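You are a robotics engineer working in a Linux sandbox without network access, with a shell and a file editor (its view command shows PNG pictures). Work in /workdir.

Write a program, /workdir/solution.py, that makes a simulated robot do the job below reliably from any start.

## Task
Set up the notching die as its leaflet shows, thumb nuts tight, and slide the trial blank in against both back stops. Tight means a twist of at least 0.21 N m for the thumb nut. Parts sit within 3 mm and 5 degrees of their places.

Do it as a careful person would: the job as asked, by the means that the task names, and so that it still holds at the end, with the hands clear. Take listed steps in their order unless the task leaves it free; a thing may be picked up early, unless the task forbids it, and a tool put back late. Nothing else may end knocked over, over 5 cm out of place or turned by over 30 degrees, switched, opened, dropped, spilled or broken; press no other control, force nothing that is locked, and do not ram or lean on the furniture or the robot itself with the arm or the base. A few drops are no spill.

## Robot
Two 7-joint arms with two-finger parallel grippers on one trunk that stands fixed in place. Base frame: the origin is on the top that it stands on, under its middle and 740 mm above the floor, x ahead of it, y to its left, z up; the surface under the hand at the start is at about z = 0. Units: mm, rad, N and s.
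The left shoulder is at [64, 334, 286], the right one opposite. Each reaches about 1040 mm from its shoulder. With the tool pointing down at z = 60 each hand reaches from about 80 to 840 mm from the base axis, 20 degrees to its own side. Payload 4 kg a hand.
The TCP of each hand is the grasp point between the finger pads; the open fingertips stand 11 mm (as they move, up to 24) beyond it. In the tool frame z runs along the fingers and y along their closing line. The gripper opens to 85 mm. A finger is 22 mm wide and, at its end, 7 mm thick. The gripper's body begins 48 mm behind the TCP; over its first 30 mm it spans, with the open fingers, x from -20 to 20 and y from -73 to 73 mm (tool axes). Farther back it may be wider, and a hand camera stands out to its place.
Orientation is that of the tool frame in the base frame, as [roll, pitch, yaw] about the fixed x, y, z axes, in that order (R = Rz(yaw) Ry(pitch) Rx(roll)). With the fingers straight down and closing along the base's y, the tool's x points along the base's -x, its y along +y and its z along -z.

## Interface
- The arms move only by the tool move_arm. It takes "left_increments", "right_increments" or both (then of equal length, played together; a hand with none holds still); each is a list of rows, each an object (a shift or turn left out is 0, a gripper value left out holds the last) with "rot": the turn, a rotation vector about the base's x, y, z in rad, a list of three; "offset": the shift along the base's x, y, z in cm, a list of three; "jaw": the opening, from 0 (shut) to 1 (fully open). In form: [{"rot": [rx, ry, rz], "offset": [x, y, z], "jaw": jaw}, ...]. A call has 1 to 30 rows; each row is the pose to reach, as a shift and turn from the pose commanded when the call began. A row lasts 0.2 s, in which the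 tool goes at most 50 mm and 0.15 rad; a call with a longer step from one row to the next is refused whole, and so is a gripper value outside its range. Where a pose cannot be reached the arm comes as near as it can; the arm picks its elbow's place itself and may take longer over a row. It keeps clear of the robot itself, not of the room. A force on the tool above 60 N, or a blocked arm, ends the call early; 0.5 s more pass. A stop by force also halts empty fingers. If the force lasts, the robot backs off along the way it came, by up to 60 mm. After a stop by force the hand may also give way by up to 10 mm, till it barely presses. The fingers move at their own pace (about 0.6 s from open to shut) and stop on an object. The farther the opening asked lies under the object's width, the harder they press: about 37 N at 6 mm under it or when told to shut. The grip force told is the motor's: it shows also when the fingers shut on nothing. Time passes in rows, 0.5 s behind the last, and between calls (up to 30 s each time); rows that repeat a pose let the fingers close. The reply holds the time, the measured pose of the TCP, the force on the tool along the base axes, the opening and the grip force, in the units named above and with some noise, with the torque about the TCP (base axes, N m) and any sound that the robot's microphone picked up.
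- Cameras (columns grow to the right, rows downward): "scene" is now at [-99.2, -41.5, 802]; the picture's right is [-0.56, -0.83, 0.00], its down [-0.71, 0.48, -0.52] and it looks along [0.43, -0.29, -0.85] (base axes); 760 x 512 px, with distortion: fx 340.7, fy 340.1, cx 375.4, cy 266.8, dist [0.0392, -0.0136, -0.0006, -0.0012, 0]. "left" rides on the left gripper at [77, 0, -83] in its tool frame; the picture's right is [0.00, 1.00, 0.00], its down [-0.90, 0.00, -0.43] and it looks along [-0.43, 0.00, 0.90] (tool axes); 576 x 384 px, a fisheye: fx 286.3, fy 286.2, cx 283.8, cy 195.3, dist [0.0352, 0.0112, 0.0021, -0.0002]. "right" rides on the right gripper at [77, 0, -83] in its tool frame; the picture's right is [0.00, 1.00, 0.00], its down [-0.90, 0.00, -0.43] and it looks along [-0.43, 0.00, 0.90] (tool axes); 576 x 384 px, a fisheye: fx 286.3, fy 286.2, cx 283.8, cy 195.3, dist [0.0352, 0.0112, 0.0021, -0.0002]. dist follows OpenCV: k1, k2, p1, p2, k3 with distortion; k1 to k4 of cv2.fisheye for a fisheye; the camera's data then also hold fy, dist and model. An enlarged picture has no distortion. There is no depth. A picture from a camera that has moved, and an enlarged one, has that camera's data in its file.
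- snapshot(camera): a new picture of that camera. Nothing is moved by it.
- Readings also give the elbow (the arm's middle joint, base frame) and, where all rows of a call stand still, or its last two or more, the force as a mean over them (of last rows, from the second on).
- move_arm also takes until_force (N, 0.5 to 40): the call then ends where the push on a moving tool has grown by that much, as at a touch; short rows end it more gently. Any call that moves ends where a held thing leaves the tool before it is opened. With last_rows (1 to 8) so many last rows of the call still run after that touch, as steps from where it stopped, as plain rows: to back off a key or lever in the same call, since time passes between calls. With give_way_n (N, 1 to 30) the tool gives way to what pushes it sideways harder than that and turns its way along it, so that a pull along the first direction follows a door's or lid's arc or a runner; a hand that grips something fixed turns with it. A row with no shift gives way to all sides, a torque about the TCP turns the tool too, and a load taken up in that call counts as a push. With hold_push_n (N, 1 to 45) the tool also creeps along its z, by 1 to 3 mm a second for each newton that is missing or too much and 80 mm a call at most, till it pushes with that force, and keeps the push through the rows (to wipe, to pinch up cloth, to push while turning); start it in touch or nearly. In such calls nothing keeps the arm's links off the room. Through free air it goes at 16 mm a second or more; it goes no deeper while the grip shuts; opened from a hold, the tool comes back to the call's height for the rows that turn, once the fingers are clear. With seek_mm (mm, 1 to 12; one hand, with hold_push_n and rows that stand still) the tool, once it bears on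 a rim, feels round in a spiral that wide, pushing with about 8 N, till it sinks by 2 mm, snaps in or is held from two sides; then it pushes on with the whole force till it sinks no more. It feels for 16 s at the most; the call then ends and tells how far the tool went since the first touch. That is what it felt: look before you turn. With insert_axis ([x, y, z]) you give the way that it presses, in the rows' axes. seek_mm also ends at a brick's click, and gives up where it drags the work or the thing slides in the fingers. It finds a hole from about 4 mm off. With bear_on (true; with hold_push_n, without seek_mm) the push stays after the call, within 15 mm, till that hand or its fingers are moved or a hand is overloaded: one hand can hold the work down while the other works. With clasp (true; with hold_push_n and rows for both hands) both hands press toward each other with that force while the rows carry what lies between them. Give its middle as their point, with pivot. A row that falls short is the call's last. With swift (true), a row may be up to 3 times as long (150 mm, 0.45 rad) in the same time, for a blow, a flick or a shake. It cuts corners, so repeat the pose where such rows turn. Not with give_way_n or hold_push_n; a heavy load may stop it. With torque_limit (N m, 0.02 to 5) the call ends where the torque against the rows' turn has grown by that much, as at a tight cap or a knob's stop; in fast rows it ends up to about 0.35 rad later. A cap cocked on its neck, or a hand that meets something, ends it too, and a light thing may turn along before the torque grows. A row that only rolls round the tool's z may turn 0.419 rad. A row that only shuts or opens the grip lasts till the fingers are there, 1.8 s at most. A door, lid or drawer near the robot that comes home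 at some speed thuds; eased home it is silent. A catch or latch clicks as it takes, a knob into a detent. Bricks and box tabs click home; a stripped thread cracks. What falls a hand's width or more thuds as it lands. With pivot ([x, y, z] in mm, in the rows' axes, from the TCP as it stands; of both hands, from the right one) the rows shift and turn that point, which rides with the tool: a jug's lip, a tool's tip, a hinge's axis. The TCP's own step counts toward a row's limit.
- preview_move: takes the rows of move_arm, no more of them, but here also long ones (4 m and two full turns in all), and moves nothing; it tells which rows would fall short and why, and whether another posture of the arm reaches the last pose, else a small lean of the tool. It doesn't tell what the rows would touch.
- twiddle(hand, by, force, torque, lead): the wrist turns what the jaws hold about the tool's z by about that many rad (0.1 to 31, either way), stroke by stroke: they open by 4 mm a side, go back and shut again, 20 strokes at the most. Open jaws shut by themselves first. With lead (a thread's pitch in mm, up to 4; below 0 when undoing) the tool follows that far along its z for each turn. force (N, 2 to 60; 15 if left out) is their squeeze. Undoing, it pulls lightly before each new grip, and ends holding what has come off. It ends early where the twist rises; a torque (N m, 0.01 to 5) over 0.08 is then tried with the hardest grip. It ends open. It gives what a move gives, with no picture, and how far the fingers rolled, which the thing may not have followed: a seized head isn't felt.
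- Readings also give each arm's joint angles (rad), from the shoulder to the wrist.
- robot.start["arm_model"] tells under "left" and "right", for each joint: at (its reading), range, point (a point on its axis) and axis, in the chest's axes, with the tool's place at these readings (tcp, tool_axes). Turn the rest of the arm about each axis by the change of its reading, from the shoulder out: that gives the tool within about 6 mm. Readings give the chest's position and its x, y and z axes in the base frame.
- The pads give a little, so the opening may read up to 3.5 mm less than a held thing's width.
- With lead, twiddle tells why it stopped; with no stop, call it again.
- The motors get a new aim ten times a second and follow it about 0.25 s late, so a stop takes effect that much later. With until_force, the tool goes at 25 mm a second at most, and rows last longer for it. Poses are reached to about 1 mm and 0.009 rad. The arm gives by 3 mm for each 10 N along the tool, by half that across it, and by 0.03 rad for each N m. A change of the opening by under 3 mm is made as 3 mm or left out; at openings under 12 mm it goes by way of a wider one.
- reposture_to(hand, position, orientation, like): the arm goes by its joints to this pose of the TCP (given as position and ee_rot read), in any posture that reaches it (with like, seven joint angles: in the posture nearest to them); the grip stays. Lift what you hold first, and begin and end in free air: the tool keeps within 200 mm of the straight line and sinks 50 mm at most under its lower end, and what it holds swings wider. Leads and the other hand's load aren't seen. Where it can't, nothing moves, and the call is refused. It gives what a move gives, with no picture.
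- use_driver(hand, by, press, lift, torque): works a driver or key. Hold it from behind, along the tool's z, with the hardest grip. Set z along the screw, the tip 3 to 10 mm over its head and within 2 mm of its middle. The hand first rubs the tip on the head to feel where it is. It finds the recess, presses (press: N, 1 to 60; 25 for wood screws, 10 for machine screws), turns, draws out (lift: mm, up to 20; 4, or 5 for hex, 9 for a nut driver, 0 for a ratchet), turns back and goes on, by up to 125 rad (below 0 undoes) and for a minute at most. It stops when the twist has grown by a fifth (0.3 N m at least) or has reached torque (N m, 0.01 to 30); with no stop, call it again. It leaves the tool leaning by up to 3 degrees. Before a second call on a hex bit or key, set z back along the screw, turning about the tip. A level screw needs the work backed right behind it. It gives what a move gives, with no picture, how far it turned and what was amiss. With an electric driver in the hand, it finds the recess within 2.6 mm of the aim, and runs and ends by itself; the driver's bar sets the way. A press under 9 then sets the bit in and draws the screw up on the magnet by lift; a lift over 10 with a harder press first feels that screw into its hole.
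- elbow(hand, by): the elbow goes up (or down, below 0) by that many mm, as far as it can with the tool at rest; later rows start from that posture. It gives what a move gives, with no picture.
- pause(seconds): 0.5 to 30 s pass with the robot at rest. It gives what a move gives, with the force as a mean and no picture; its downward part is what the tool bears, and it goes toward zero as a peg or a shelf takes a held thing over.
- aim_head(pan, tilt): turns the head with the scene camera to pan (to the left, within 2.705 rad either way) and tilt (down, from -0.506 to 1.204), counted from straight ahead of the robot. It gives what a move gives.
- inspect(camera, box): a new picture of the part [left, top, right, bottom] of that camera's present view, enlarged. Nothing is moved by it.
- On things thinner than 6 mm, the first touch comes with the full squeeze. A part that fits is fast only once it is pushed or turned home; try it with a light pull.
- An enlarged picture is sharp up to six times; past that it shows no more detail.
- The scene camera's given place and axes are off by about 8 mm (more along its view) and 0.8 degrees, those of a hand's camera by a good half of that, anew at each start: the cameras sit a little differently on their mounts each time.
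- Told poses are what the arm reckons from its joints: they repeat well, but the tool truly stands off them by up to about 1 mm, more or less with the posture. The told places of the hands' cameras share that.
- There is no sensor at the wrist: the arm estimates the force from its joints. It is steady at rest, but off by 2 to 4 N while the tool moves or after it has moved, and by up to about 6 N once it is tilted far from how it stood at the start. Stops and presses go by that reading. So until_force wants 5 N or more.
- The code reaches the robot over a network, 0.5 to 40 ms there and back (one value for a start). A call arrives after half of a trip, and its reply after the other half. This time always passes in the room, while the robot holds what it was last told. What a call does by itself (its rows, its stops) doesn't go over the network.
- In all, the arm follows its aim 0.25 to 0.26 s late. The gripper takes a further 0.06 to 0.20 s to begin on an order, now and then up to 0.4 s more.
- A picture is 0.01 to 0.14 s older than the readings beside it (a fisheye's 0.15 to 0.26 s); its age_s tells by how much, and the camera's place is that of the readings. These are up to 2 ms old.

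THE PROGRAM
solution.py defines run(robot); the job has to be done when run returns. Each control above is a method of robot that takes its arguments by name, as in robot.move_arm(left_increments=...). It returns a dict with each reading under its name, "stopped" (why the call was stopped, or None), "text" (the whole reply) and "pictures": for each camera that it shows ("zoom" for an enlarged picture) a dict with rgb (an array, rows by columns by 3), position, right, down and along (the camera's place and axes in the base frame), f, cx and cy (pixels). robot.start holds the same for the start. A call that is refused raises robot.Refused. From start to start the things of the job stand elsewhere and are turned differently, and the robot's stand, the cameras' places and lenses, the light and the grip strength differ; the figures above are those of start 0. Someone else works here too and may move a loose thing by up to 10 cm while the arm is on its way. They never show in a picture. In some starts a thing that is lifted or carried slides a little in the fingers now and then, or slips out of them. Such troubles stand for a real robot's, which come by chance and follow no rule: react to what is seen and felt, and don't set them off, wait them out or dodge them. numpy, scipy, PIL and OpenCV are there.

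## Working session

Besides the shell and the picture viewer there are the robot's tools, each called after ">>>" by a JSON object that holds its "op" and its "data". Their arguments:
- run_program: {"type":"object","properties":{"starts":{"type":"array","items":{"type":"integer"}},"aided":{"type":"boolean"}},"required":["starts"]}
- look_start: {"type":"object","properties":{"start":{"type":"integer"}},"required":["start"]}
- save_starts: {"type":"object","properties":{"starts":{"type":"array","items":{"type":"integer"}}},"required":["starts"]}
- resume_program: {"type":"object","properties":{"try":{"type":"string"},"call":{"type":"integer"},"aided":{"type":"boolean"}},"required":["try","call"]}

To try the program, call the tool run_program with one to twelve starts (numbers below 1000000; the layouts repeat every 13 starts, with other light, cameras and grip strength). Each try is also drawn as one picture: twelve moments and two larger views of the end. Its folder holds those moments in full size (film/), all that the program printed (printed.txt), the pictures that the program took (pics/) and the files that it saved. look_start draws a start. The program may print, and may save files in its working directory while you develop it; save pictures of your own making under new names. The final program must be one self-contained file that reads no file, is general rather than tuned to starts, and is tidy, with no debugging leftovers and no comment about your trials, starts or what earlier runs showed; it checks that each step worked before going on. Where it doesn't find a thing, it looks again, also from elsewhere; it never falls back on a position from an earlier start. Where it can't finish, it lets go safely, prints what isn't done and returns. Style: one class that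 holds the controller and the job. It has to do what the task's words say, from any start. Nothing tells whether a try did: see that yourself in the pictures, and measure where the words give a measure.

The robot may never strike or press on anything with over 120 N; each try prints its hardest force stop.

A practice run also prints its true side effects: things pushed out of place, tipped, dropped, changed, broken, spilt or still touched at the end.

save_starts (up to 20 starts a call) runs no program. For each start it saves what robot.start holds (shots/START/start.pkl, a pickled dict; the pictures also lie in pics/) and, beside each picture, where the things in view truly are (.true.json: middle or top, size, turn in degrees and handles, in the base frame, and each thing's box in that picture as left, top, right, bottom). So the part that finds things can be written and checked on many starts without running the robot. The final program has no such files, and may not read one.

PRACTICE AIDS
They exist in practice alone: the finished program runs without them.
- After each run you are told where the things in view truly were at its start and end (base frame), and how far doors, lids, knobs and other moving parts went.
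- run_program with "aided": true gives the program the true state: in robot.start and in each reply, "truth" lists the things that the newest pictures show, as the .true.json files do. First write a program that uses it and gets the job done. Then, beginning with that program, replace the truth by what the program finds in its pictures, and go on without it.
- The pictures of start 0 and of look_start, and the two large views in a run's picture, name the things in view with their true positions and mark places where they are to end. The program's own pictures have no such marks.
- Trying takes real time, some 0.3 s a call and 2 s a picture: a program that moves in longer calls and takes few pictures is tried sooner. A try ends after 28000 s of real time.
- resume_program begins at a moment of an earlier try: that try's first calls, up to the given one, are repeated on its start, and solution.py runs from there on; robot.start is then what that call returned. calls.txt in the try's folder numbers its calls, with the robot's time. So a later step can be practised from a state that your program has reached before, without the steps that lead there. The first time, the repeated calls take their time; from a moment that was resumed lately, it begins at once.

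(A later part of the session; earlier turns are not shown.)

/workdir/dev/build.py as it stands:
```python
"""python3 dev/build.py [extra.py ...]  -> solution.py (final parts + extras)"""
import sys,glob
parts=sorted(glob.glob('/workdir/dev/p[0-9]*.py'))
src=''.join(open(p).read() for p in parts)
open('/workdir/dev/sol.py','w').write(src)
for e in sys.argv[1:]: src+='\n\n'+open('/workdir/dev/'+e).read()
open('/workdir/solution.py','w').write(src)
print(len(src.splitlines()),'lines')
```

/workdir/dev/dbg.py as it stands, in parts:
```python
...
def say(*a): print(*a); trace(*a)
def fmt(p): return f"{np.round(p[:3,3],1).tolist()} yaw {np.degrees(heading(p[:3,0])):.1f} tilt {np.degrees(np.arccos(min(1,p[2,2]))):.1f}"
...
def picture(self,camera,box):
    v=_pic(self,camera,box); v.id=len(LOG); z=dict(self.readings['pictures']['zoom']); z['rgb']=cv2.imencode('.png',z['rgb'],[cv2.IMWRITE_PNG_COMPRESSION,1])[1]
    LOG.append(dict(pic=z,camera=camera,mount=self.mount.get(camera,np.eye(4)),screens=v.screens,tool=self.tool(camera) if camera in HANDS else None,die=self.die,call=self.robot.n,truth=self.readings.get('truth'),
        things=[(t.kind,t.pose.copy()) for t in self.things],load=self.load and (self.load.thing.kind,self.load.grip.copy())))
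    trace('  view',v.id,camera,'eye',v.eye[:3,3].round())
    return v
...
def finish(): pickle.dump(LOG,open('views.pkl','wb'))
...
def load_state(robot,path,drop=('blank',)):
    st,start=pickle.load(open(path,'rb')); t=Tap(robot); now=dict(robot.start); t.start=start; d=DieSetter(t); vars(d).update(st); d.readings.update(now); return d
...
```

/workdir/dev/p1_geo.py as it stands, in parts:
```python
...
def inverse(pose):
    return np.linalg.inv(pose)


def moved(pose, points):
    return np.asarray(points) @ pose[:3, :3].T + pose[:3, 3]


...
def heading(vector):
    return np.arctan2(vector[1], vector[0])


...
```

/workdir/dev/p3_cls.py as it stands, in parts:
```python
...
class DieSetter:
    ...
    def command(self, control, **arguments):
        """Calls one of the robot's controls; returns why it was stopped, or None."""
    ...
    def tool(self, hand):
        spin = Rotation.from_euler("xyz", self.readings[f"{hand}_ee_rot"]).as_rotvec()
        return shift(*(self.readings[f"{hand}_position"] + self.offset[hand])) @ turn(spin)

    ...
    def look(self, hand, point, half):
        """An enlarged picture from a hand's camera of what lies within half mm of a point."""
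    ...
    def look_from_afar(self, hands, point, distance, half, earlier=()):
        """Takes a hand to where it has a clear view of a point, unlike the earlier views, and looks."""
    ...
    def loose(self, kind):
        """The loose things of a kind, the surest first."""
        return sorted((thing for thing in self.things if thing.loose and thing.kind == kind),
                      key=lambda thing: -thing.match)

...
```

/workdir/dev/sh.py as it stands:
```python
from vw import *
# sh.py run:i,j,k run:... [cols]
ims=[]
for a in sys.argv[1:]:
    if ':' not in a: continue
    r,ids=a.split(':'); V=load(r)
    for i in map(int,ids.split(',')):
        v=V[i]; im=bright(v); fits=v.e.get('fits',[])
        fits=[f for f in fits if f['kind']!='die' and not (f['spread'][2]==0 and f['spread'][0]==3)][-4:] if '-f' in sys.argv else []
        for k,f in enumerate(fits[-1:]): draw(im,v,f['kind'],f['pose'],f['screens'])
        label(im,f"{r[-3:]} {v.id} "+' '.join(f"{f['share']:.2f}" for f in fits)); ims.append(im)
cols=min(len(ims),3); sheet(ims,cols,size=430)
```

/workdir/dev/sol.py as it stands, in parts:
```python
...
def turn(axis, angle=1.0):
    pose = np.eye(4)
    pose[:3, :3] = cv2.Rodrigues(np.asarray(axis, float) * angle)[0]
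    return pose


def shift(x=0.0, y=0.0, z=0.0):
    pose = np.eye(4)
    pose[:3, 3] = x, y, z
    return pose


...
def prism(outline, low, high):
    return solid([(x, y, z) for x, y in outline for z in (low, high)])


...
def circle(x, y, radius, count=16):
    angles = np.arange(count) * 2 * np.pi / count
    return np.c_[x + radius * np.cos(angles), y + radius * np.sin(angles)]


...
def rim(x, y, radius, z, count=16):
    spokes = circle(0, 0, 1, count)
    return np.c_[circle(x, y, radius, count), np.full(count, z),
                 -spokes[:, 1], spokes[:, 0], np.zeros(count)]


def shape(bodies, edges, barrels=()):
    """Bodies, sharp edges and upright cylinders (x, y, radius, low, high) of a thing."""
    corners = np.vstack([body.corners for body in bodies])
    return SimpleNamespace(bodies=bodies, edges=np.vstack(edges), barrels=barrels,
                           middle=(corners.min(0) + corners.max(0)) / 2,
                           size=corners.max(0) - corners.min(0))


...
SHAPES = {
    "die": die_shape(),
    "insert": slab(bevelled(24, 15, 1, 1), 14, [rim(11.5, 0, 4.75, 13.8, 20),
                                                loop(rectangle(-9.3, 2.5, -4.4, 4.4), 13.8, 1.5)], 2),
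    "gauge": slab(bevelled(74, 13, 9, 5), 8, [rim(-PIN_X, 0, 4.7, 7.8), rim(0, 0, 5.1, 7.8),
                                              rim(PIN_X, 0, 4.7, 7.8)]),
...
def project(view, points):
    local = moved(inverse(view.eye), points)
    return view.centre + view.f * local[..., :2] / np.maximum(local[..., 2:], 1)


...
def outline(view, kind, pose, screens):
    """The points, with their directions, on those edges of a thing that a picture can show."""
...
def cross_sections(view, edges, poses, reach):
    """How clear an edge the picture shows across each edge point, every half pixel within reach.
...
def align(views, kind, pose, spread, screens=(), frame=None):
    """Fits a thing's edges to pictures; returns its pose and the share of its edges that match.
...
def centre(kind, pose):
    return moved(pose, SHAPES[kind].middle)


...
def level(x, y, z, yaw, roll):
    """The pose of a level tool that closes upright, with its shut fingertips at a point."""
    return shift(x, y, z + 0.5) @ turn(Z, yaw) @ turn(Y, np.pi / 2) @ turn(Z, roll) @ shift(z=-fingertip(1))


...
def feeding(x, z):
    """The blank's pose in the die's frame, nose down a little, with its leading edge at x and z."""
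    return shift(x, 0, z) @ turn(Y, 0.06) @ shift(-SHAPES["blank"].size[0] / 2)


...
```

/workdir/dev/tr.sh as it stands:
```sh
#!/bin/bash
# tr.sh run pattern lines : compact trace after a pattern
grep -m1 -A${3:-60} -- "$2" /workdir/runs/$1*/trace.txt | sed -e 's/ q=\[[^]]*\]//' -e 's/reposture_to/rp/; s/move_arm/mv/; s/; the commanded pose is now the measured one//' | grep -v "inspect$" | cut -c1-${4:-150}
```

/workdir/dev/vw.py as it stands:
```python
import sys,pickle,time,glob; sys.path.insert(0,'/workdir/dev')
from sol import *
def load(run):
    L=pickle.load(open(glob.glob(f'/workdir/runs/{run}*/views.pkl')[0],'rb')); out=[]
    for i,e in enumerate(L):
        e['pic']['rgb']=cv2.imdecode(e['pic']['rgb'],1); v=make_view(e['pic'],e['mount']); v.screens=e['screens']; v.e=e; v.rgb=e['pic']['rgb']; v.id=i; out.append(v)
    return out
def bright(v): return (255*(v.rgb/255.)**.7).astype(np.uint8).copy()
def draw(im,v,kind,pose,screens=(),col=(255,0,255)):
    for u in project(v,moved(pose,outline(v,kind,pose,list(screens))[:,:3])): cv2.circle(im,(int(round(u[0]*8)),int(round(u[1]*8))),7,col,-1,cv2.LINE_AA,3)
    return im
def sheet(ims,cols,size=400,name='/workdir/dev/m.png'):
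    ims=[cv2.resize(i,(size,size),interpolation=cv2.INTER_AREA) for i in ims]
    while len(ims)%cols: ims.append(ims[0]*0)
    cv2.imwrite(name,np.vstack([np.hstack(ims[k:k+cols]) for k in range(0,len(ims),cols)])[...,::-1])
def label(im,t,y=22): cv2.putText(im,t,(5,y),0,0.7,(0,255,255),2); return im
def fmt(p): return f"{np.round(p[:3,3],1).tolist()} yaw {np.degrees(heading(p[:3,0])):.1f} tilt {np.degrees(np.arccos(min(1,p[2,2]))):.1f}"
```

```bash
cd /workdir/dev; cat > t32.py <<'E'
from vw import *
V=load('019_start146')
def crop(v,p,half=28):
    u=project(v,p); r=half*v.f/np.linalg.norm(v.eye[:3,3]-p); M=np.array([[2*r/400,0,u[0]-r],[0,2*r/400,u[1]-r]])
    im=(255*(v.rgb/255.)**.5).astype(np.uint8); return label(cv2.warpAffine(im,M,(400,400),flags=cv2.INTER_CUBIC|cv2.WARP_INVERSE_MAP),str(v.id))
ims=[crop(V[i],np.array([246,-791,7.])) for i in (103,104,122)]+[crop(V[99],np.array([134,-825,7.])),crop(V[102],np.array([280,-688,97.])),crop(V[128],np.array([281,-474,90.]))]
for v in V:
    f=[f for f in v.e.get('fits',[]) if f['kind']=='insert' and len(f['views'])==2 and f['views'][-1]==v.id]
    if f and len(ims)<9: ims.append(crop(v,centre('insert',f[0]['pose']),36))
sheet(ims,3,size=400)
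E
python3 t32.py
```

```text
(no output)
```

View /workdir/dev/m.png

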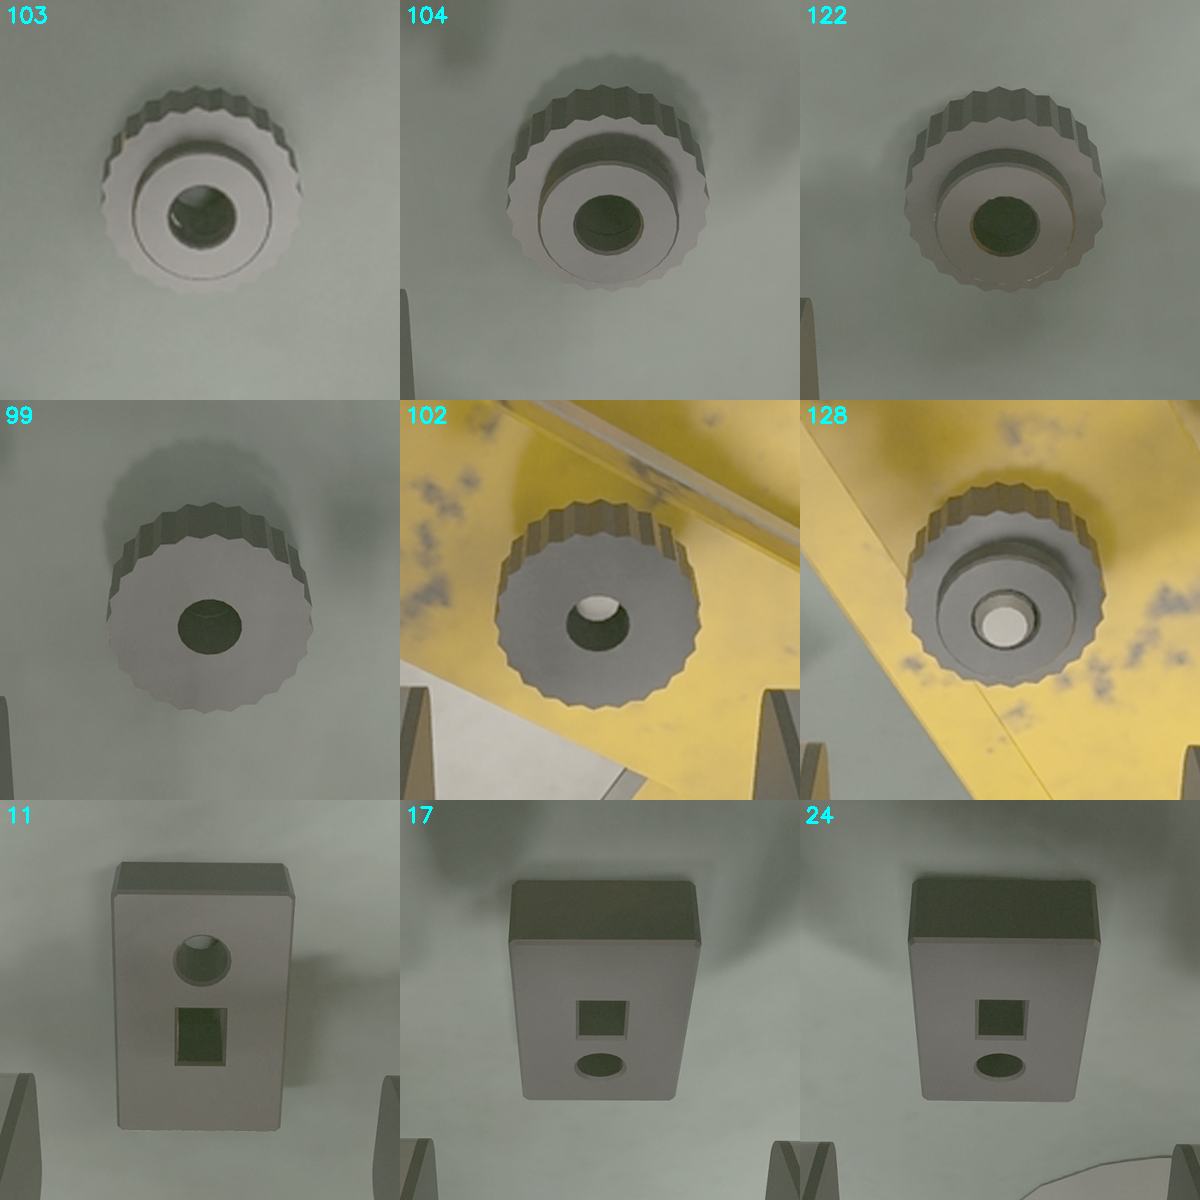

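```bash
cd /workdir/dev; cat > t33.py <<'E'
from vw import *
import sol
V=load('019_start146')
def nut(h,r,top=15,R=13.6): return shape([prism(circle(0,0,r),0,h),prism(circle(0,0,R,24),h,top)],[rim(0,0,R,top,48),rim(0,0,R,h,48),rim(0,0,r-.2,0.2,32),rim(0,0,4.35,top,24),rim(0,0,4.4,0,24)],[(0,0,13.9,h+1,top-1),(0,0,r,1,h-1)])
def score(vs,pose):
    out=[]
    for v in vs:
        e=outline(v,'nut',pose,[]); s,_=cross_sections(v,e,[pose,pose],3); out.append(s[:,5:8].mean(1))
    return np.concatenate(out).mean()
for h in (4,4.5,5,5.5,6,6.5):
    row=[]
    for r in (8.5,9,9.5):
        SHAPES['nut']=nut(h,r); sc=0
        for vs,p in (([V[103],V[104]],shift(246,-791,15)@turn(X,np.pi)),([V[121],V[122]],shift(246,-790,15)@turn(X,np.pi)),([V[99]],shift(134,-825,0)),([V[102]],shift(280,-688,89.5))):
            q,s=align(vs,'nut',p,(2,2,1,0,0,0)); row.append(f'{score(vs,q):.2f}/{s:.2f}/{q[2,3]:.1f}')
        row.append('|')
    print(h,*row)
E
python3 t33.py
```

```text
4 0.61/0.65/14.4 0.67/0.73/13.8 0.72/0.73/-0.7 0.86/0.96/88.9 | 0.66/0.71/14.2 0.74/0.85/13.8 0.72/0.73/-0.7 0.86/0.96/88.9 | 0.70/0.80/14.1 0.75/0.91/13.7 0.72/0.73/-0.7 0.86/0.96/88.9 |
4.5 0.61/0.70/14.5 0.67/0.77/14.1 0.74/0.77/-0.6 0.87/0.98/88.9 | 0.68/0.76/14.9 0.75/0.89/14.1 0.74/0.77/-0.6 0.87/0.98/88.9 | 0.72/0.84/14.6 0.76/0.95/13.9 0.74/0.77/-0.6 0.87/0.98/88.9 |
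5 0.61/0.69/15.2 0.67/0.72/14.7 0.77/0.81/-0.3 0.87/0.99/89.1 | 0.68/0.78/15.4 0.75/0.87/14.9 0.77/0.81/-0.3 0.87/0.99/89.1 | 0.72/0.84/15.0 0.74/0.86/14.7 0.77/0.81/-0.3 0.87/0.99/89.1 |
5.5 0.60/0.65/15.8 0.67/0.76/15.4 0.76/0.83/-0.3 0.87/0.98/89.2 | 0.68/0.75/15.9 0.74/0.87/15.4 0.76/0.83/-0.3 0.87/0.98/89.2 | 0.71/0.79/15.4 0.74/0.90/15.2 0.76/0.83/-0.3 0.87/0.98/89.2 |
6 0.58/0.63/16.3 0.66/0.76/16.0 0.74/0.82/-0.1 0.87/0.99/89.4 | 0.66/0.72/16.2 0.72/0.87/15.9 0.74/0.82/-0.1 0.87/0.99/89.4 | 0.68/0.74/15.3 0.72/0.86/15.4 0.74/0.82/-0.1 0.87/0.99/89.4 |
6.5 0.54/0.60/14.9 0.62/0.67/16.3 0.71/0.79/0.1 0.86/0.97/89.5 | 0.62/0.69/15.1 0.67/0.72/16.1 0.71/0.79/0.1 0.86/0.97/89.5 | 0.66/0.74/14.4 0.67/0.70/15.8 0.71/0.79/0.1 0.85/0.95/89.5 |
```

```bash
cd /workdir/dev; ./tr.sh 019_start151 "<< plan_pinch" 75 135; echo; ./tr.sh 019_start150 "<< plan_pinch" 45 135
```

```text
<< plan_pinch ('left', 'tip [-39.0, 14.0, -0.0] dir -45 roll -1', 7.29)
#464 t=1359.4 rp l n=0 p=[279.7, 453.0, 136.6] F=[2.8, -0.3, 4.8] o=85.1   
#465 t=1361.9 rp l n=0 p=[274.0, 501.2, 125.8] F=[5.2, -3.6, 4.8] o=85.1   
#466 t=1362.8 mv l n=2 p=[274.5, 500.4, 125.7] F=[4.7, -3.4, 4.6] o=58.3   
  view 117 left eye [173. 470. 134.]
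#468 t=1364.8 mv l n=7 p=[273.7, 501.0, 66.1] F=[5.0, -1.3, 5.8] o=58.3   
  view 118 left eye [173. 470.  74.]
#470 t=1368.5 mv l n=15 p=[332.7, 469.3, 66.4] F=[4.3, -4.4, 6.2] o=58.3   
#471 t=1369.7 mv l n=1 p=[332.6, 469.5, 65.9] F=[4.2, -4.4, 6.3] o=0.8   
#472 t=1372.2 mv l n=10 p=[332.6, 468.8, 126.5] F=[4.3, -3.9, 3.6] o=0.8   
>> hand_over
>> plan_handing left right
<< plan_handing ('tip [-34.0, 0.0, 0.0] dir 0 roll -1', 6.7)
#473 t=1375.8 rp l n=0 p=[331.0, 469.7, 186.3] F=[3.3, -3.2, 3.0] o=0.8   
#474 t=1378.9 rp l n=0 p=[437.5, 250.0, 206.0] F=[3.6, 0.6, 5.2] o=0.8   
#475 t=1382.0 rp l n=0 p=[315.0, -57.3, 259.9] F=[2.4, -0.7, 6.5] o=0.8   
#476 t=1382.9 mv l n=2 p=[316.1, -57.2, 260.5] F=[1.5, -1.6, 6.1] o=0.8   
#477 t=1386.6 rp r n=0 p=[361.6, -485.5, 400.0] F=[0.2, -0.7, 0.0] o=85.1   
#478 t=1390.1 rp r n=0 p=[309.6, -119.9, 449.4] F=[-0.6, -0.7, -0.2] o=85.1   
#479 t=1391.0 mv r n=2 p=[309.4, -120.0, 449.1] F=[-1.2, -0.7, -0.4] o=85.1   
  view 119 right eye [ 232. -120.  532.]
#481 t=1395.0 rp r n=0 p=[408.5, -263.8, 466.3] F=[-2.2, -0.8, 0.7] o=85.1   
#482 t=1397.6 rp r n=0 p=[326.0, -219.1, 260.3] F=[-1.5, 1.0, 0.3] o=85.1   
#483 t=1398.5 mv r n=2 p=[327.2, -219.7, 260.1] F=[-1.6, 0.9, 0.2] o=44.8   
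#484 t=1399.5 mv r n=2 p=[329.4, -219.5, 258.4] F=[-1.0, 1.0, 1.2] o=44.8   
#485 t=1402.0 mv r n=10 p=[316.4, -176.4, 258.6] F=[-1.1, 1.3, 0.6] o=44.8   
#486 t=1403.6 mv r n=1 p=[316.3, -176.4, 258.8] F=[-1.5, 0.9, 3.1] o=0.8   
#487 t=1404.8 mv l n=1 p=[316.2, -57.3, 260.7] F=[1.6, -1.9, 8.6] o=44.1   
#488 t=1406.7 mv l n=7 p=[350.5, 2.3, 260.0] F=[3.1, -0.9, 6.5] o=44.1   
>> hand_over
>> plan_handing right left
<< plan_handing ('tip [-34.0, -14.0, 0.0] dir 0 roll 1', 3.74)
#489 t=1423.7 rp l n=0 p=[388.8, 402.4, 265.0] F=[2.3, -2.3, 4.5] o=44.1   
#490 t=1426.9 rp l n=0 p=[31.5, 675.0, 349.9] F=[1.7, -1.2, 1.1] o=44.1   
#491 t=1427.8 mv l n=2 p=[33.2, 674.1, 348.7] F=[0.8, -0.9, 0.6] o=44.1   
#492 t=1429.6 rp r n=0 p=[385.7, -297.1, 260.2] F=[-1.9, -1.4, 0.9] o=0.8   
#493 t=1430.5 mv r n=2 p=[385.1, -296.7, 259.8] F=[-1.7, -0.6, 0.3] o=0.8   
#494 t=1434.8 rp l n=0 p=[537.8, 488.2, 410.4] F=[0.9, -1.2, 2.7] o=44.1   
#495 t=1438.8 rp l n=0 p=[399.5, -192.5, 443.7] F=[2.1, -0.7, 2.4] o=44.1   
#496 t=1440.2 mv l n=2 p=[400.0, -192.1, 442.5] F=[0.9, -0.9, 1.8] o=85.1   
  view 120 left eye [404. -99. 492.]
#498 t=1444.1 rp l n=0 p=[282.6, 56.1, 355.7] F=[1.9, -0.8, 0.9] o=85.1   
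#499 t=1447.6 rp l n=0 p=[574.3, -31.9, 333.0] F=[2.0, -1.2, 2.8] o=85.1   
#500 t=1451.1 rp l n=0 p=[606.5, -152.3, 330.0] F=[4.1, -1.6, 4.7] o=85.1   
#501 t=1454.8 rp l n=0 p=[412.9, -136.7, 320.5] F=[4.9, -0.4, 6.3] o=85.1   
#502 t=1455.9 rp l n=0 p=[413.5, -136.6, 260.8] F=[2.0, -0.3, 8.7] o=85.1   
#503 t=1457.4 mv l n=2 p=[412.2, -136.8, 260.4] F=[2.5, -0.3, 8.7] o=44.5   
#504 t=1458.3 mv l n=2 p=[408.3, -142.6, 261.0] F=[2.3, -0.6, 9.0] o=44.5   
#505 t=1460.8 mv l n=10 p=[397.2, -184.2, 260.7] F=[3.8, -1.3, 7.8] o=44.5   
#506 t=1463.1 mv l n=1 p=[397.6, -184.2, 261.2] F=[2.9, -2.4, 7.8] o=0.8   
#507 t=1464.2 mv r n=1 p=[384.1, -296.9, 260.4] F=[-1.1, -0.2, 0.1] o=44.1   
#508 t=1466.0 mv r n=6 p=[370.3, -346.9, 260.3] F=[-1.9, -0.7, -0.6] o=44.1   
>> feed 
#509 t=1469.7 rp r n=0 p=[32.1, -674.2, 349.1] F=[-0.4, -0.1, -0.1] o=44.1   
#510 t=1470.6 mv r n=2 p=[33.8, -674.7, 349.1] F=[-0.4, -0.1, -0.6] o=44.1   
#511 t=1475.0 rp l n=0 p=[146.7, -38.4, 775.2] F=[3.2, -1.1, 5.6] o=0.8   
#512 t=1480.0 rp l n=0 p=[446.7, 56.9, 827.8] F=[5.8, -2.7, 5.9] o=0.8   
#513 t=1484.5 rp l n=0 p=[507.6, 227.8, 590.3] F=[3.7, -4.6, 0.5] o=0.8   
#514 t=1488.7 rp l n=0 p=[231.8, 255.4, 417.4] F=[0.7, -0.3, 0.3] o=0.8   
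#515 t=1491.7 rp l n=0 p=[101.3, 148.1, 417.7] F=[1.8, -1.6, -0.6] o=0.8   
#516 t=1494.7 rp l n=0 p=[-62.1, 188.4, 417.1] F=[0.4, -1.7, 0.1] o=0.8   
#517 t=1497.3 rp l n=0 p=[17.3, 146.0, 237.9] F=[1.6, -3.5, 1.4] o=0.8   
REFUSED rp it found no way there; nothing moved
#519 t=1499.0 rp l n=0 p=[73.3, 146.4, 181.9] F=[2.1, -2.7, 3.5] o=0.8   
REFUSED rp it found no way there; nothing moved
#521 t=1500.8 rp l n=0 p=[127.9, 156.0, 136.4] F=[4.4, -3.2, 3.9] o=0.8   
#522 t=1501.7 mv l n=2 p=[127.1, 156.0, 135.4] F=[4.6, -3.4, 3.7] o=0.8   
#523 t=1503.8 mv l n=8 p=[127.4, 156.9, 75.4] F=[4.1, -3.1, 3.4] o=0.8   
#524 t=1507.5 mv l n=21 p=[184.8, 157.1, 74.6] F=[4.3, -2.2, 4.0] o=0.8 stopped in row 16 (left hand): the force on the tool changed by
#525 t=1511.4 mv l n=16 p=[127.6, 154.9, 135.6] F=[4.2, -4.4, 1.7] o=0.8   
<< FAIL feed the blank does not go in under the strippers
>> recover

<< plan_pinch ('right', 'tip [-34.0, -66.0, 0.0] dir 23 roll -1', 4.84)
#404 t=1158.6 rp r n=0 p=[200.7, -347.0, 148.7] F=[-1.7, 1.9, -0.2] o=85.1   
#405 t=1162.1 rp r n=0 p=[200.2, -370.4, 124.2] F=[-2.8, 2.5, -2.1] o=85.1   
#406 t=1163.0 mv r n=2 p=[200.2, -370.4, 125.0] F=[-2.6, 2.2, -2.8] o=58.3   
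  view 99 right eye [ 206. -485.  140.]
#408 t=1165.2 mv r n=8 p=[199.0, -370.1, 65.0] F=[-2.4, 1.8, -3.6] o=58.3   
  view 100 right eye [ 205. -484.   80.]
#410 t=1168.2 mv r n=12 p=[232.6, -331.5, 64.3] F=[-4.1, 2.3, -2.9] o=58.3   
#411 t=1169.6 mv r n=1 p=[232.6, -331.6, 64.9] F=[-3.6, 2.4, -3.1] o=0.8   
#412 t=1172.3 mv r n=11 p=[230.0, -360.2, 124.3] F=[-3.1, 2.2, -4.6] o=0.8   
>> feed 
#413 t=1173.8 rp r n=0 p=[228.1, -360.2, 183.6] F=[-4.5, 2.3, -4.7] o=0.8   
#414 t=1176.3 rp r n=0 p=[129.1, -605.6, 134.5] F=[-2.4, 1.2, -4.0] o=0.8   
#415 t=1177.2 mv r n=2 p=[130.1, -604.9, 134.3] F=[-2.3, 1.5, -4.6] o=0.8   
#416 t=1179.4 mv r n=8 p=[129.7, -605.3, 74.5] F=[-3.4, 1.1, -3.9] o=0.8   
#417 t=1181.4 mv r n=21 p=[150.3, -609.5, 73.6] F=[-3.7, 0.3, -3.8] o=0.8 stopped in row 7 (right hand): the force on the tool changed 
#418 t=1184.2 mv r n=11 p=[129.5, -605.2, 134.4] F=[-3.2, 1.2, -6.3] o=0.8   
<< FAIL feed the blank does not go in under the strippers
>> recover
#419 t=1187.1 mv r n=8 p=[129.3, -605.7, 194.8] F=[-2.7, 2.7, -5.6] o=0.8   
>> hand_over
>> plan_handing right left
<< plan_handing ('tip [-34.0, 0.0, 0.0] dir 0 roll -1', 6.75)
#420 t=1192.8 rp r n=0 p=[357.6, -314.5, 170.5] F=[-3.8, 3.8, -3.3] o=0.8   
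#421 t=1193.7 mv r n=2 p=[357.7, -314.3, 169.4] F=[-3.9, 3.7, -3.5] o=0.8   
#422 t=1196.9 rp l n=0 p=[382.9, 606.2, 355.9] F=[0.3, 0.5, 0.7] o=85.1   
#423 t=1200.0 rp l n=0 p=[549.2, 203.3, 356.6] F=[1.4, 0.0, -0.1] o=85.1   
#424 t=1203.2 rp l n=0 p=[259.6, -216.9, 351.7] F=[1.0, 0.0, -0.4] o=85.1   
#425 t=1204.1 mv l n=2 p=[260.4, -215.7, 352.8] F=[0.8, -0.8, -0.1] o=85.1   
  view 101 left eye [ 175. -166.  409.]
#427 t=1207.7 rp l n=0 p=[489.6, -269.7, 308.0] F=[1.6, -1.5, -1.2] o=85.1   
#428 t=1211.1 rp l n=0 p=[487.1, -256.3, 264.9] F=[1.6, -0.9, -1.0] o=85.1   
#429 t=1214.5 rp l n=0 p=[327.7, -140.8, 310.8] F=[2.9, 0.5, -1.7] o=85.1   
#430 t=1216.1 rp l n=0 p=[327.0, -141.2, 170.4] F=[3.3, 0.0, -1.4] o=85.1   
#431 t=1217.5 mv l n=2 p=[327.4, -140.3, 170.5] F=[2.5, 0.7, -2.0] o=44.5   
#432 t=1218.4 mv l n=2 p=[310.7, -136.6, 168.5] F=[3.4, -0.4, -1.4] o=44.5   
#433 t=1220.9 mv l n=10 p=[302.7, -180.3, 168.2] F=[3.5, 1.0, -1.7] o=44.5   
#434 t=1222.2 mv l n=1 p=[302.7, -180.3, 168.6] F=[3.2, 1.0, -1.1] o=0.8   
#435 t=1223.4 mv r n=1 p=[357.8, -314.3, 169.3] F=[-4.1, 4.0, -2.0] o=44.1   
#436 t=1224.9 mv r n=5 p=[362.7, -358.0, 169.1] F=[-4.6, 3.2, -2.3] o=44.1   
>> hand_over
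>> plan_handing left right
<< plan_handing ('tip [-34.0, 14.0, 0.0] dir 15 roll -1', 3.52)
```

```bash
cd /workdir/dev; cat > x8.py <<'E'
def run(robot):
    d=load_state(robot,'/workdir/runs/019_start151/state_blank.pkl')
    try:
        blank=d.loose('blank')[0]; d.active='left'
        d.load=SimpleNamespace(thing=blank,hand='left',width=1,grip=level(-34,-14,0,0,np.pi/2),jammed=False)
        d.look('left',d.tool('left')[:3,3],100)
        p=d.tool('left')@inverse(d.load.grip); say('expected',fmt(inverse(d.die)@p), fmt(d.load.grip))
        d.look('left',moved(d.die,(-80,0,66)),130); d.look('left',moved(d.die,(-80,92,66)),50); d.look('left',moved(d.die,(-80,-92,66)),50)
        d.picture('scene',(0,0,760,512))
        eye=np.array(d.robot.start['pictures']['scene']['position']); t=moved(d.die,(-90,0,66))-eye
        d.command('aim_head',pan=float(heading(t)),tilt=float(min(1.2,np.arctan2(-t[2],np.hypot(*t[:2])))))
        d.command('pause',seconds=0.5)
        d.picture('scene',(0,0,760,512)); d.picture('scene',(280,166,480,366))
        d.look_from_afar(['right'],moved(d.die,(-90,0,66)),330,260)
    except Exception: say(traceback.format_exc())
    finish()
E
python3 build.py dbg.py x8.py; grep -n "^523\|^ *523" ../runs/019_start151/calls.txt | head -3; sed -n 520,526p ../runs/019_start151/calls.txt | cut -c1-120
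```

```text
2053 lines
523:523 1511.4 s move_arm
520 1501.7 s move_arm
521 1503.8 s move_arm
522 1507.5 s move_arm
523 1511.4 s move_arm
524 1514.3 s move_arm
525 1518.4 s reposture_to
526 1522.9 s reposture_to
```

>>> {"op": "resume_program", "data": {"try": "019_start151", "call": 521}}

```text
start 151: the program ran to its end; ended at 1516 s after 14 calls; force stops 0; side effects: nd blank is still touched; picture: runs/020_start151/film.png
truly, at the start (base frame, mm): die insert middle [171.0, 232.0, 7.0], turned 2.0 degrees; die insert middle [300.0, 370.0, 7.0], turned 166.0 degrees; die insert middle [108.0, -3.0, 7.0], turned 158.0 degrees; die insert middle [378.0, -282.0, 7.0], turned 57.0 degrees; back stop middle [278.0, -54.0, 7.0], turned -64.0 degrees; side gauge middle [441.0, 175.0, 4.0], turned -16.0 degrees; stripper bar middle [181.0, 457.0, 5.0], turned -148.0 degrees; back stop middle [330.0, -147.0, 15.0], turned 53.0 degrees; side gauge middle [105.0, -176.0, 4.0], turned 108.0 degrees; stripper bar middle [426.0, -149.0, 5.0], turned 58.0 degrees; trial blank middle [394.0, 456.0, 40.0], turned -73.0 degrees; thumb nut middle [203.0, 165.0, 8.0], turned 77.0 degrees; thumb nut middle [199.0, 80.0, 8.0], turned 30.0 degrees; blank stand middle [408.0, 460.0, 20.0], turned -73.0 degrees; die leaflet middle [630.0, 170.0, 133.0], turned -90.0 degrees; hairpin strap middle [439.0, 655.0, 6.0], turned -90.0 degrees
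truly, at the end (base frame, mm): die insert middle [388.0, 75.0, 57.0], turned -90.0 degrees; die insert middle [274.0, 265.0, 57.0], turned 90.0 degrees; die insert middle [388.0, 265.0, 57.0], turned 90.0 degrees; die insert middle [274.0, 75.0, 57.0], turned -90.0 degrees; back stop middle [398.0, 210.0, 66.0], turned -48.0 degrees; side gauge middle [331.0, 277.0, 68.0], turned 90.0 degrees; stripper bar middle [331.0, 267.0, 77.0], turned 90.0 degrees; back stop middle [398.0, 130.0, 66.0], turned 83.0 degrees; side gauge middle [331.0, 63.0, 68.0], turned -90.0 degrees; stripper bar middle [331.0, 74.0, 77.0], turned -90.0 degrees; trial blank middle [127.0, 165.0, 101.0], turned -77.0 degrees; thumb nut middle [331.0, 277.0, 89.0], turned 134.0 degrees; thumb nut middle [331.0, 64.0, 89.0], turned 146.0 degrees; stop holder middle [250.0, -104.0, 9.0], turned -63.0 degrees; blank stand middle [408.0, 460.0, 20.0], turned -73.0 degrees; die leaflet middle [630.0, 170.0, 133.0], turned -90.0 degrees
expected [-206.3, -1.4, 98.8] yaw 10.5 tilt 26.5 [-58.3, -14.0, 0.5] yaw 90.0 tilt 90.0
```

```bash
cd /workdir/dev; cat ../runs/020_start151/trace.txt | cut -c1-200; sed -n 513,523p ../runs/019_start151/calls.txt; tail -22 ../runs/020_start151/calls.txt; python3 sh.py 020_start151:0,1,2,3,4,5,6,7
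```

```text
#1 inspect
  view 0 left eye [-17. 201. 120.]
expected [-206.3, -1.4, 98.8] yaw 10.5 tilt 26.5 [-58.3, -14.0, 0.5] yaw 90.0 tilt 90.0
#2 inspect
  view 1 left eye [-17. 201. 120.]
#3 inspect
  view 2 left eye [-17. 201. 120.]
#4 inspect
  view 3 left eye [-17. 201. 120.]
#5 inspect
  view 4 scene eye [-98.  12. 793.]
#6 aim_head
#7 pause
#8 inspect
  view 5 scene eye [-98.  29. 797.]
#9 inspect
  view 6 scene eye [-98.  29. 797.]
#10 t=1508.2 reposture_to r n=0 p=[376.4, -590.4, 343.8] F=[-1.6, -1.3, 0.2] o=44.1 q=[-0.65, 0.24, 0.05, 1.47, -0.01, 1.44, 1.41]   
#11 t=1511.3 reposture_to r n=0 p=[515.6, -203.1, 328.0] F=[-1.4, -0.9, -1.1] o=44.1 q=[0.28, 0.39, 0.0, 1.29, 0.01, 1.46, 1.39]   
#12 t=1514.4 reposture_to r n=0 p=[237.2, 171.2, 303.1] F=[-0.3, -0.4, -0.1] o=44.1 q=[1.23, 0.55, -0.01, 1.13, 0.0, 1.47, 1.39]   
#13 t=1515.8 move_arm r n=2 p=[239.1, 170.4, 303.6] F=[-1.1, -0.1, -1.0] o=85.1 q=[1.22, 0.55, -0.01, 1.12, 0.0, 1.47, 1.39]   
#14 inspect
  view 7 right eye [173. 210. 387.]
513 1484.5 s reposture_to
514 1488.7 s reposture_to
515 1491.7 s reposture_to
516 1494.7 s reposture_to
517 1497.3 s reposture_to
518 1499.0 s reposture_to
519 1500.8 s reposture_to
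520 1501.7 s move_arm
521 1503.8 s move_arm
522 1507.5 s move_arm
523 1511.4 s move_arm
514 1488.7 s reposture_to
515 1491.7 s reposture_to
516 1494.7 s reposture_to
517 1497.3 s reposture_to
518 1499.0 s reposture_to
519 1499.1 s reposture_to
520 1500.0 s move_arm
521 1502.2 s move_arm
522 1502.2 s inspect
523 1502.3 s inspect
524 1502.4 s inspect
525 1502.5 s inspect
526 1502.5 s inspect
527 1503.8 s aim_head
528 1504.8 s pause
529 1504.8 s inspect
530 1504.9 s inspect
531 1508.2 s reposture_to
532 1511.3 s reposture_to
533 1514.4 s reposture_to
534 1515.8 s move_arm
535 1515.8 s inspect
```

View /workdir/dev/m.png

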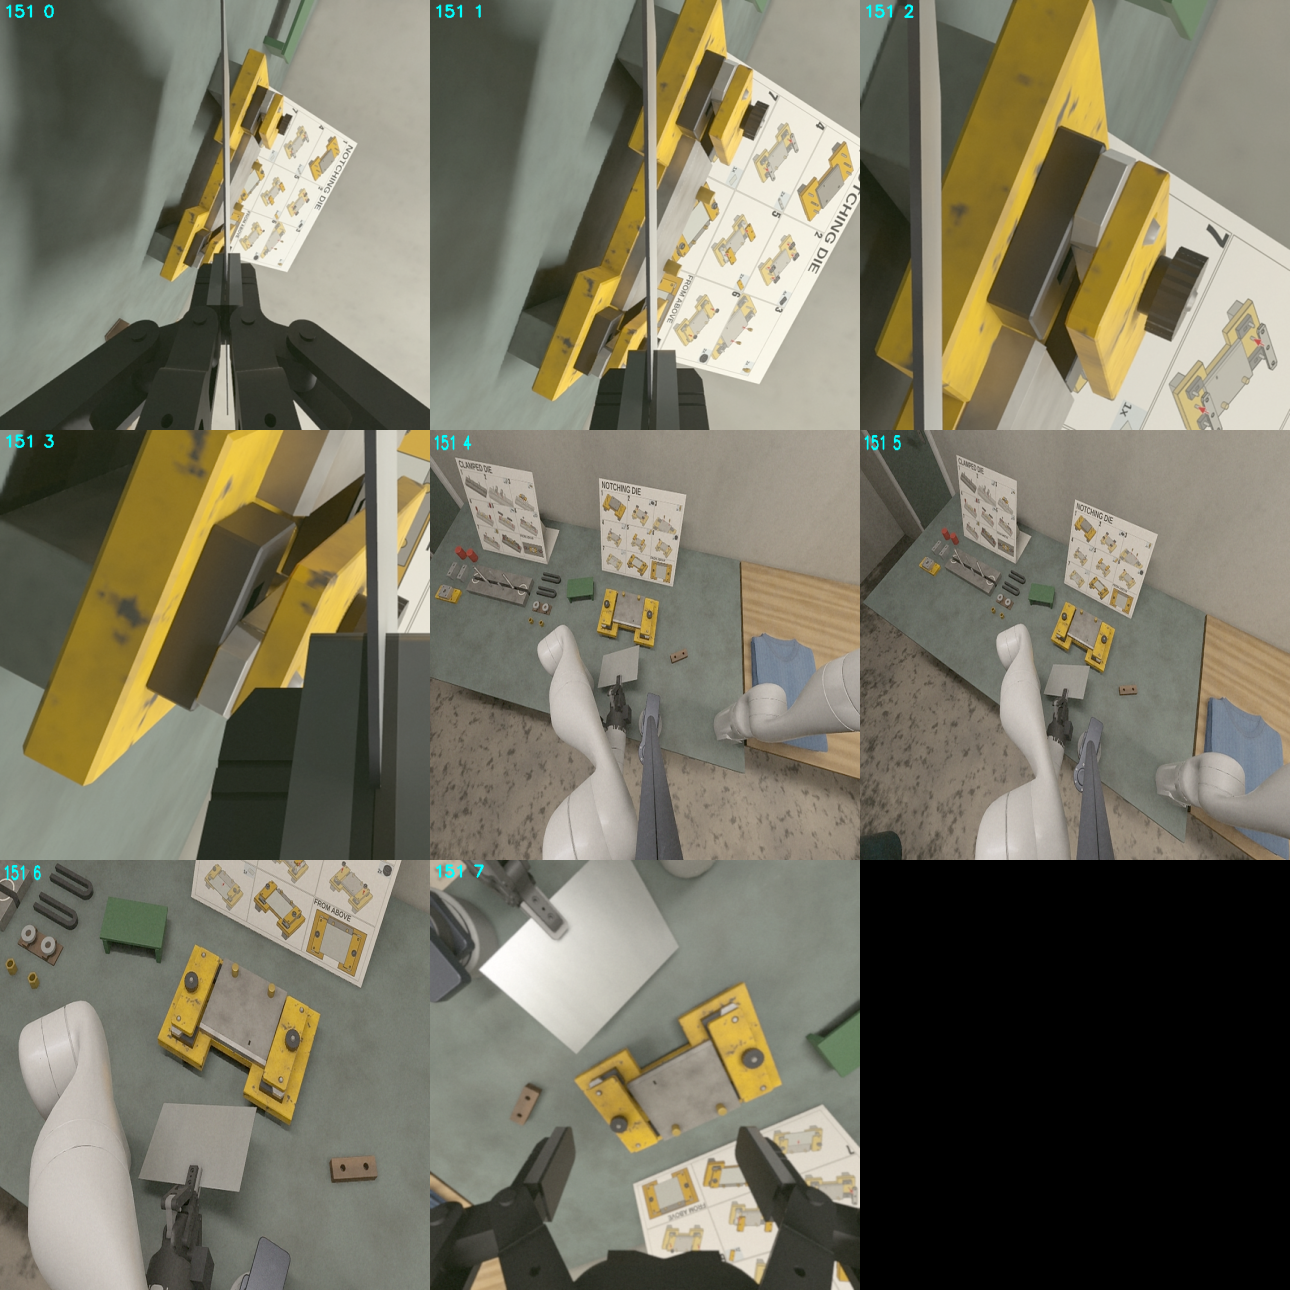

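```bash
cd /workdir/dev; grep -c REFUSED ../runs/019_start150/trace.txt; grep -n "1179.4\|1177.2" ../runs/019_start150/calls.txt; cat > x8.py <<'E'
def run(robot):
    d=load_state(robot,'/workdir/runs/019_start150/state_blank.pkl')
    try:
        blank=d.loose('blank')[0]; d.active='right'
        d.look('right',d.tool('right')[:3,3],100)
        grip=inverse(d.die@feeding(-85,67.5))@d.tool('right')
        d.load=SimpleNamespace(thing=blank,hand='right',width=1,grip=grip,jammed=False)
        say(fmt(d.load.grip))
        d.look('right',moved(d.die,(-140,0,66)),200); d.look('right',moved(d.die,(-80,92,66)),50); d.look('right',moved(d.die,(-80,-92,66)),50)
        eye=np.array(d.robot.start['pictures']['scene']['position']); t=moved(d.die,(-90,0,66))-eye
        d.command('aim_head',pan=float(heading(t)),tilt=float(min(1.2,np.arctan2(-t[2],np.hypot(*t[:2])))))
        d.command('pause',seconds=0.5)
        d.picture('scene',(280,166,480,366))
        d.look_from_afar(['left'],moved(d.die,(-90,0,66)),330,260)
    except Exception: say(traceback.format_exc())
    finish()
E
python3 build.py dbg.py x8.py
```

```text
0
415:415 1177.2 s move_arm
416:416 1179.4 s move_arm
2053 lines
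```

>>> {"op": "resume_program", "data": {"try": "019_start150", "call": 416}}

```text
start 150: the program ran to its end; ended at 1193 s after 13 calls; force stops 0; side effects: nd blank is still touched; picture: runs/021_start150/film.png
truly, at the start (base frame, mm): die insert middle [218.0, -514.0, 7.0], turned 58.0 degrees; die insert middle [48.0, -441.0, 7.0], turned -150.0 degrees; die insert middle [195.0, -627.0, 7.0], turned 74.0 degrees; die insert middle [149.0, -454.0, 7.0], turned 43.0 degrees; back stop middle [223.0, -787.0, 7.0], turned 97.0 degrees; side gauge middle [438.0, -156.0, 4.0], turned 81.0 degrees; stripper bar middle [534.0, -252.0, 5.0], turned 111.0 degrees; back stop middle [79.0, -822.0, 15.0], turned -4.0 degrees; side gauge middle [379.0, -969.0, 4.0], turned -158.0 degrees; stripper bar middle [459.0, -622.0, 5.0], turned -166.0 degrees; trial blank middle [250.0, -241.0, 40.0], turned -64.0 degrees; thumb nut middle [442.0, -746.0, 8.0], turned 52.0 degrees; thumb nut middle [242.0, -717.0, 8.0], turned -126.0 degrees; stop holder middle [272.0, -824.0, 9.0], turned -85.0 degrees; hairpin strap middle [439.0, -45.0, 6.0], turned -90.0 degrees; hairpin strap middle [371.0, -45.0, 6.0], turned -90.0 degrees
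truly, at the end (base frame, mm): die insert middle [388.0, -435.0, 57.0], turned 90.0 degrees; die insert middle [388.0, -625.0, 57.0], turned -90.0 degrees; die insert middle [274.0, -625.0, 57.0], turned -90.0 degrees; die insert middle [274.0, -435.0, 57.0], turned 91.0 degrees; back stop middle [398.0, -570.0, 66.0], turned -12.0 degrees; side gauge middle [331.0, -636.0, 68.0], turned 90.0 degrees; stripper bar middle [331.0, -433.0, 77.0], turned 90.0 degrees; back stop middle [399.0, -490.0, 66.0], turned 116.0 degrees; side gauge middle [331.0, -424.0, 68.0], turned 90.0 degrees; stripper bar middle [331.0, -626.0, 77.0], turned -90.0 degrees; trial blank middle [191.0, -528.0, 70.0], turned -89.0 degrees; thumb nut middle [331.0, -637.0, 89.0], turned 16.0 degrees; thumb nut middle [331.0, -423.0, 89.0], turned -111.0 degrees; stop holder middle [272.0, -824.0, 9.0], turned -85.0 degrees; blank stand middle [264.0, -234.0, 20.0], turned -64.0 degrees; clamp nut middle [236.0, -75.0, 9.0], turned 90.0 degrees
[-56.7, -75.0, -0.2] yaw -67.8 tilt 90.1
```

```bash
cd /workdir/dev; cat ../runs/021_start150/trace.txt | cut -c1-150; python3 sh.py 021_start150:0,1,2,3,4,5
```

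```text
#1 inspect
  view 0 right eye [  83. -710.   79.]
[-56.7, -75.0, -0.2] yaw -67.8 tilt 90.1
#2 inspect
  view 1 right eye [  83. -710.   79.]
#3 inspect
  view 2 right eye [  83. -710.   79.]
#4 inspect
  view 3 right eye [  83. -710.   79.]
#5 aim_head
#6 pause
#7 inspect
  view 4 scene eye [-112.  -67.  812.]
#8 t=1185.1 reposture_to l n=0 p=[453.3, 619.7, 345.6] F=[0.8, -0.2, 1.7] o=85.1 q=[-0.62, 0.28, 0.06, 1.42, -0.07, 1.25, 1.78]   
#9 t=1188.3 reposture_to l n=0 p=[646.2, 112.2, 336.7] F=[1.6, -1.6, 0.3] o=85.1 q=[0.33, 0.48, 0.05, 1.2, -0.16, 1.08, 1.1]   
#10 t=1191.3 reposture_to l n=0 p=[241.4, -398.6, 323.5] F=[0.7, -0.4, -0.2] o=85.1 q=[1.23, 0.7, -0.05, 0.97, -0.19, 0.91, 0.39]   
#11 t=1192.5 reposture_to l n=0 p=[241.5, -398.5, 263.7] F=[0.6, 0.0, -0.4] o=85.1 q=[1.23, 0.73, -0.04, 1.11, -0.23, 0.74, 0.44]   
#12 t=1193.4 move_arm l n=2 p=[241.3, -398.5, 263.7] F=[0.6, 0.1, -0.4] o=85.1 q=[1.23, 0.73, -0.04, 1.11, -0.22, 0.75, 0.44]   
#13 inspect
  view 5 left eye [ 240. -416.  375.]
```

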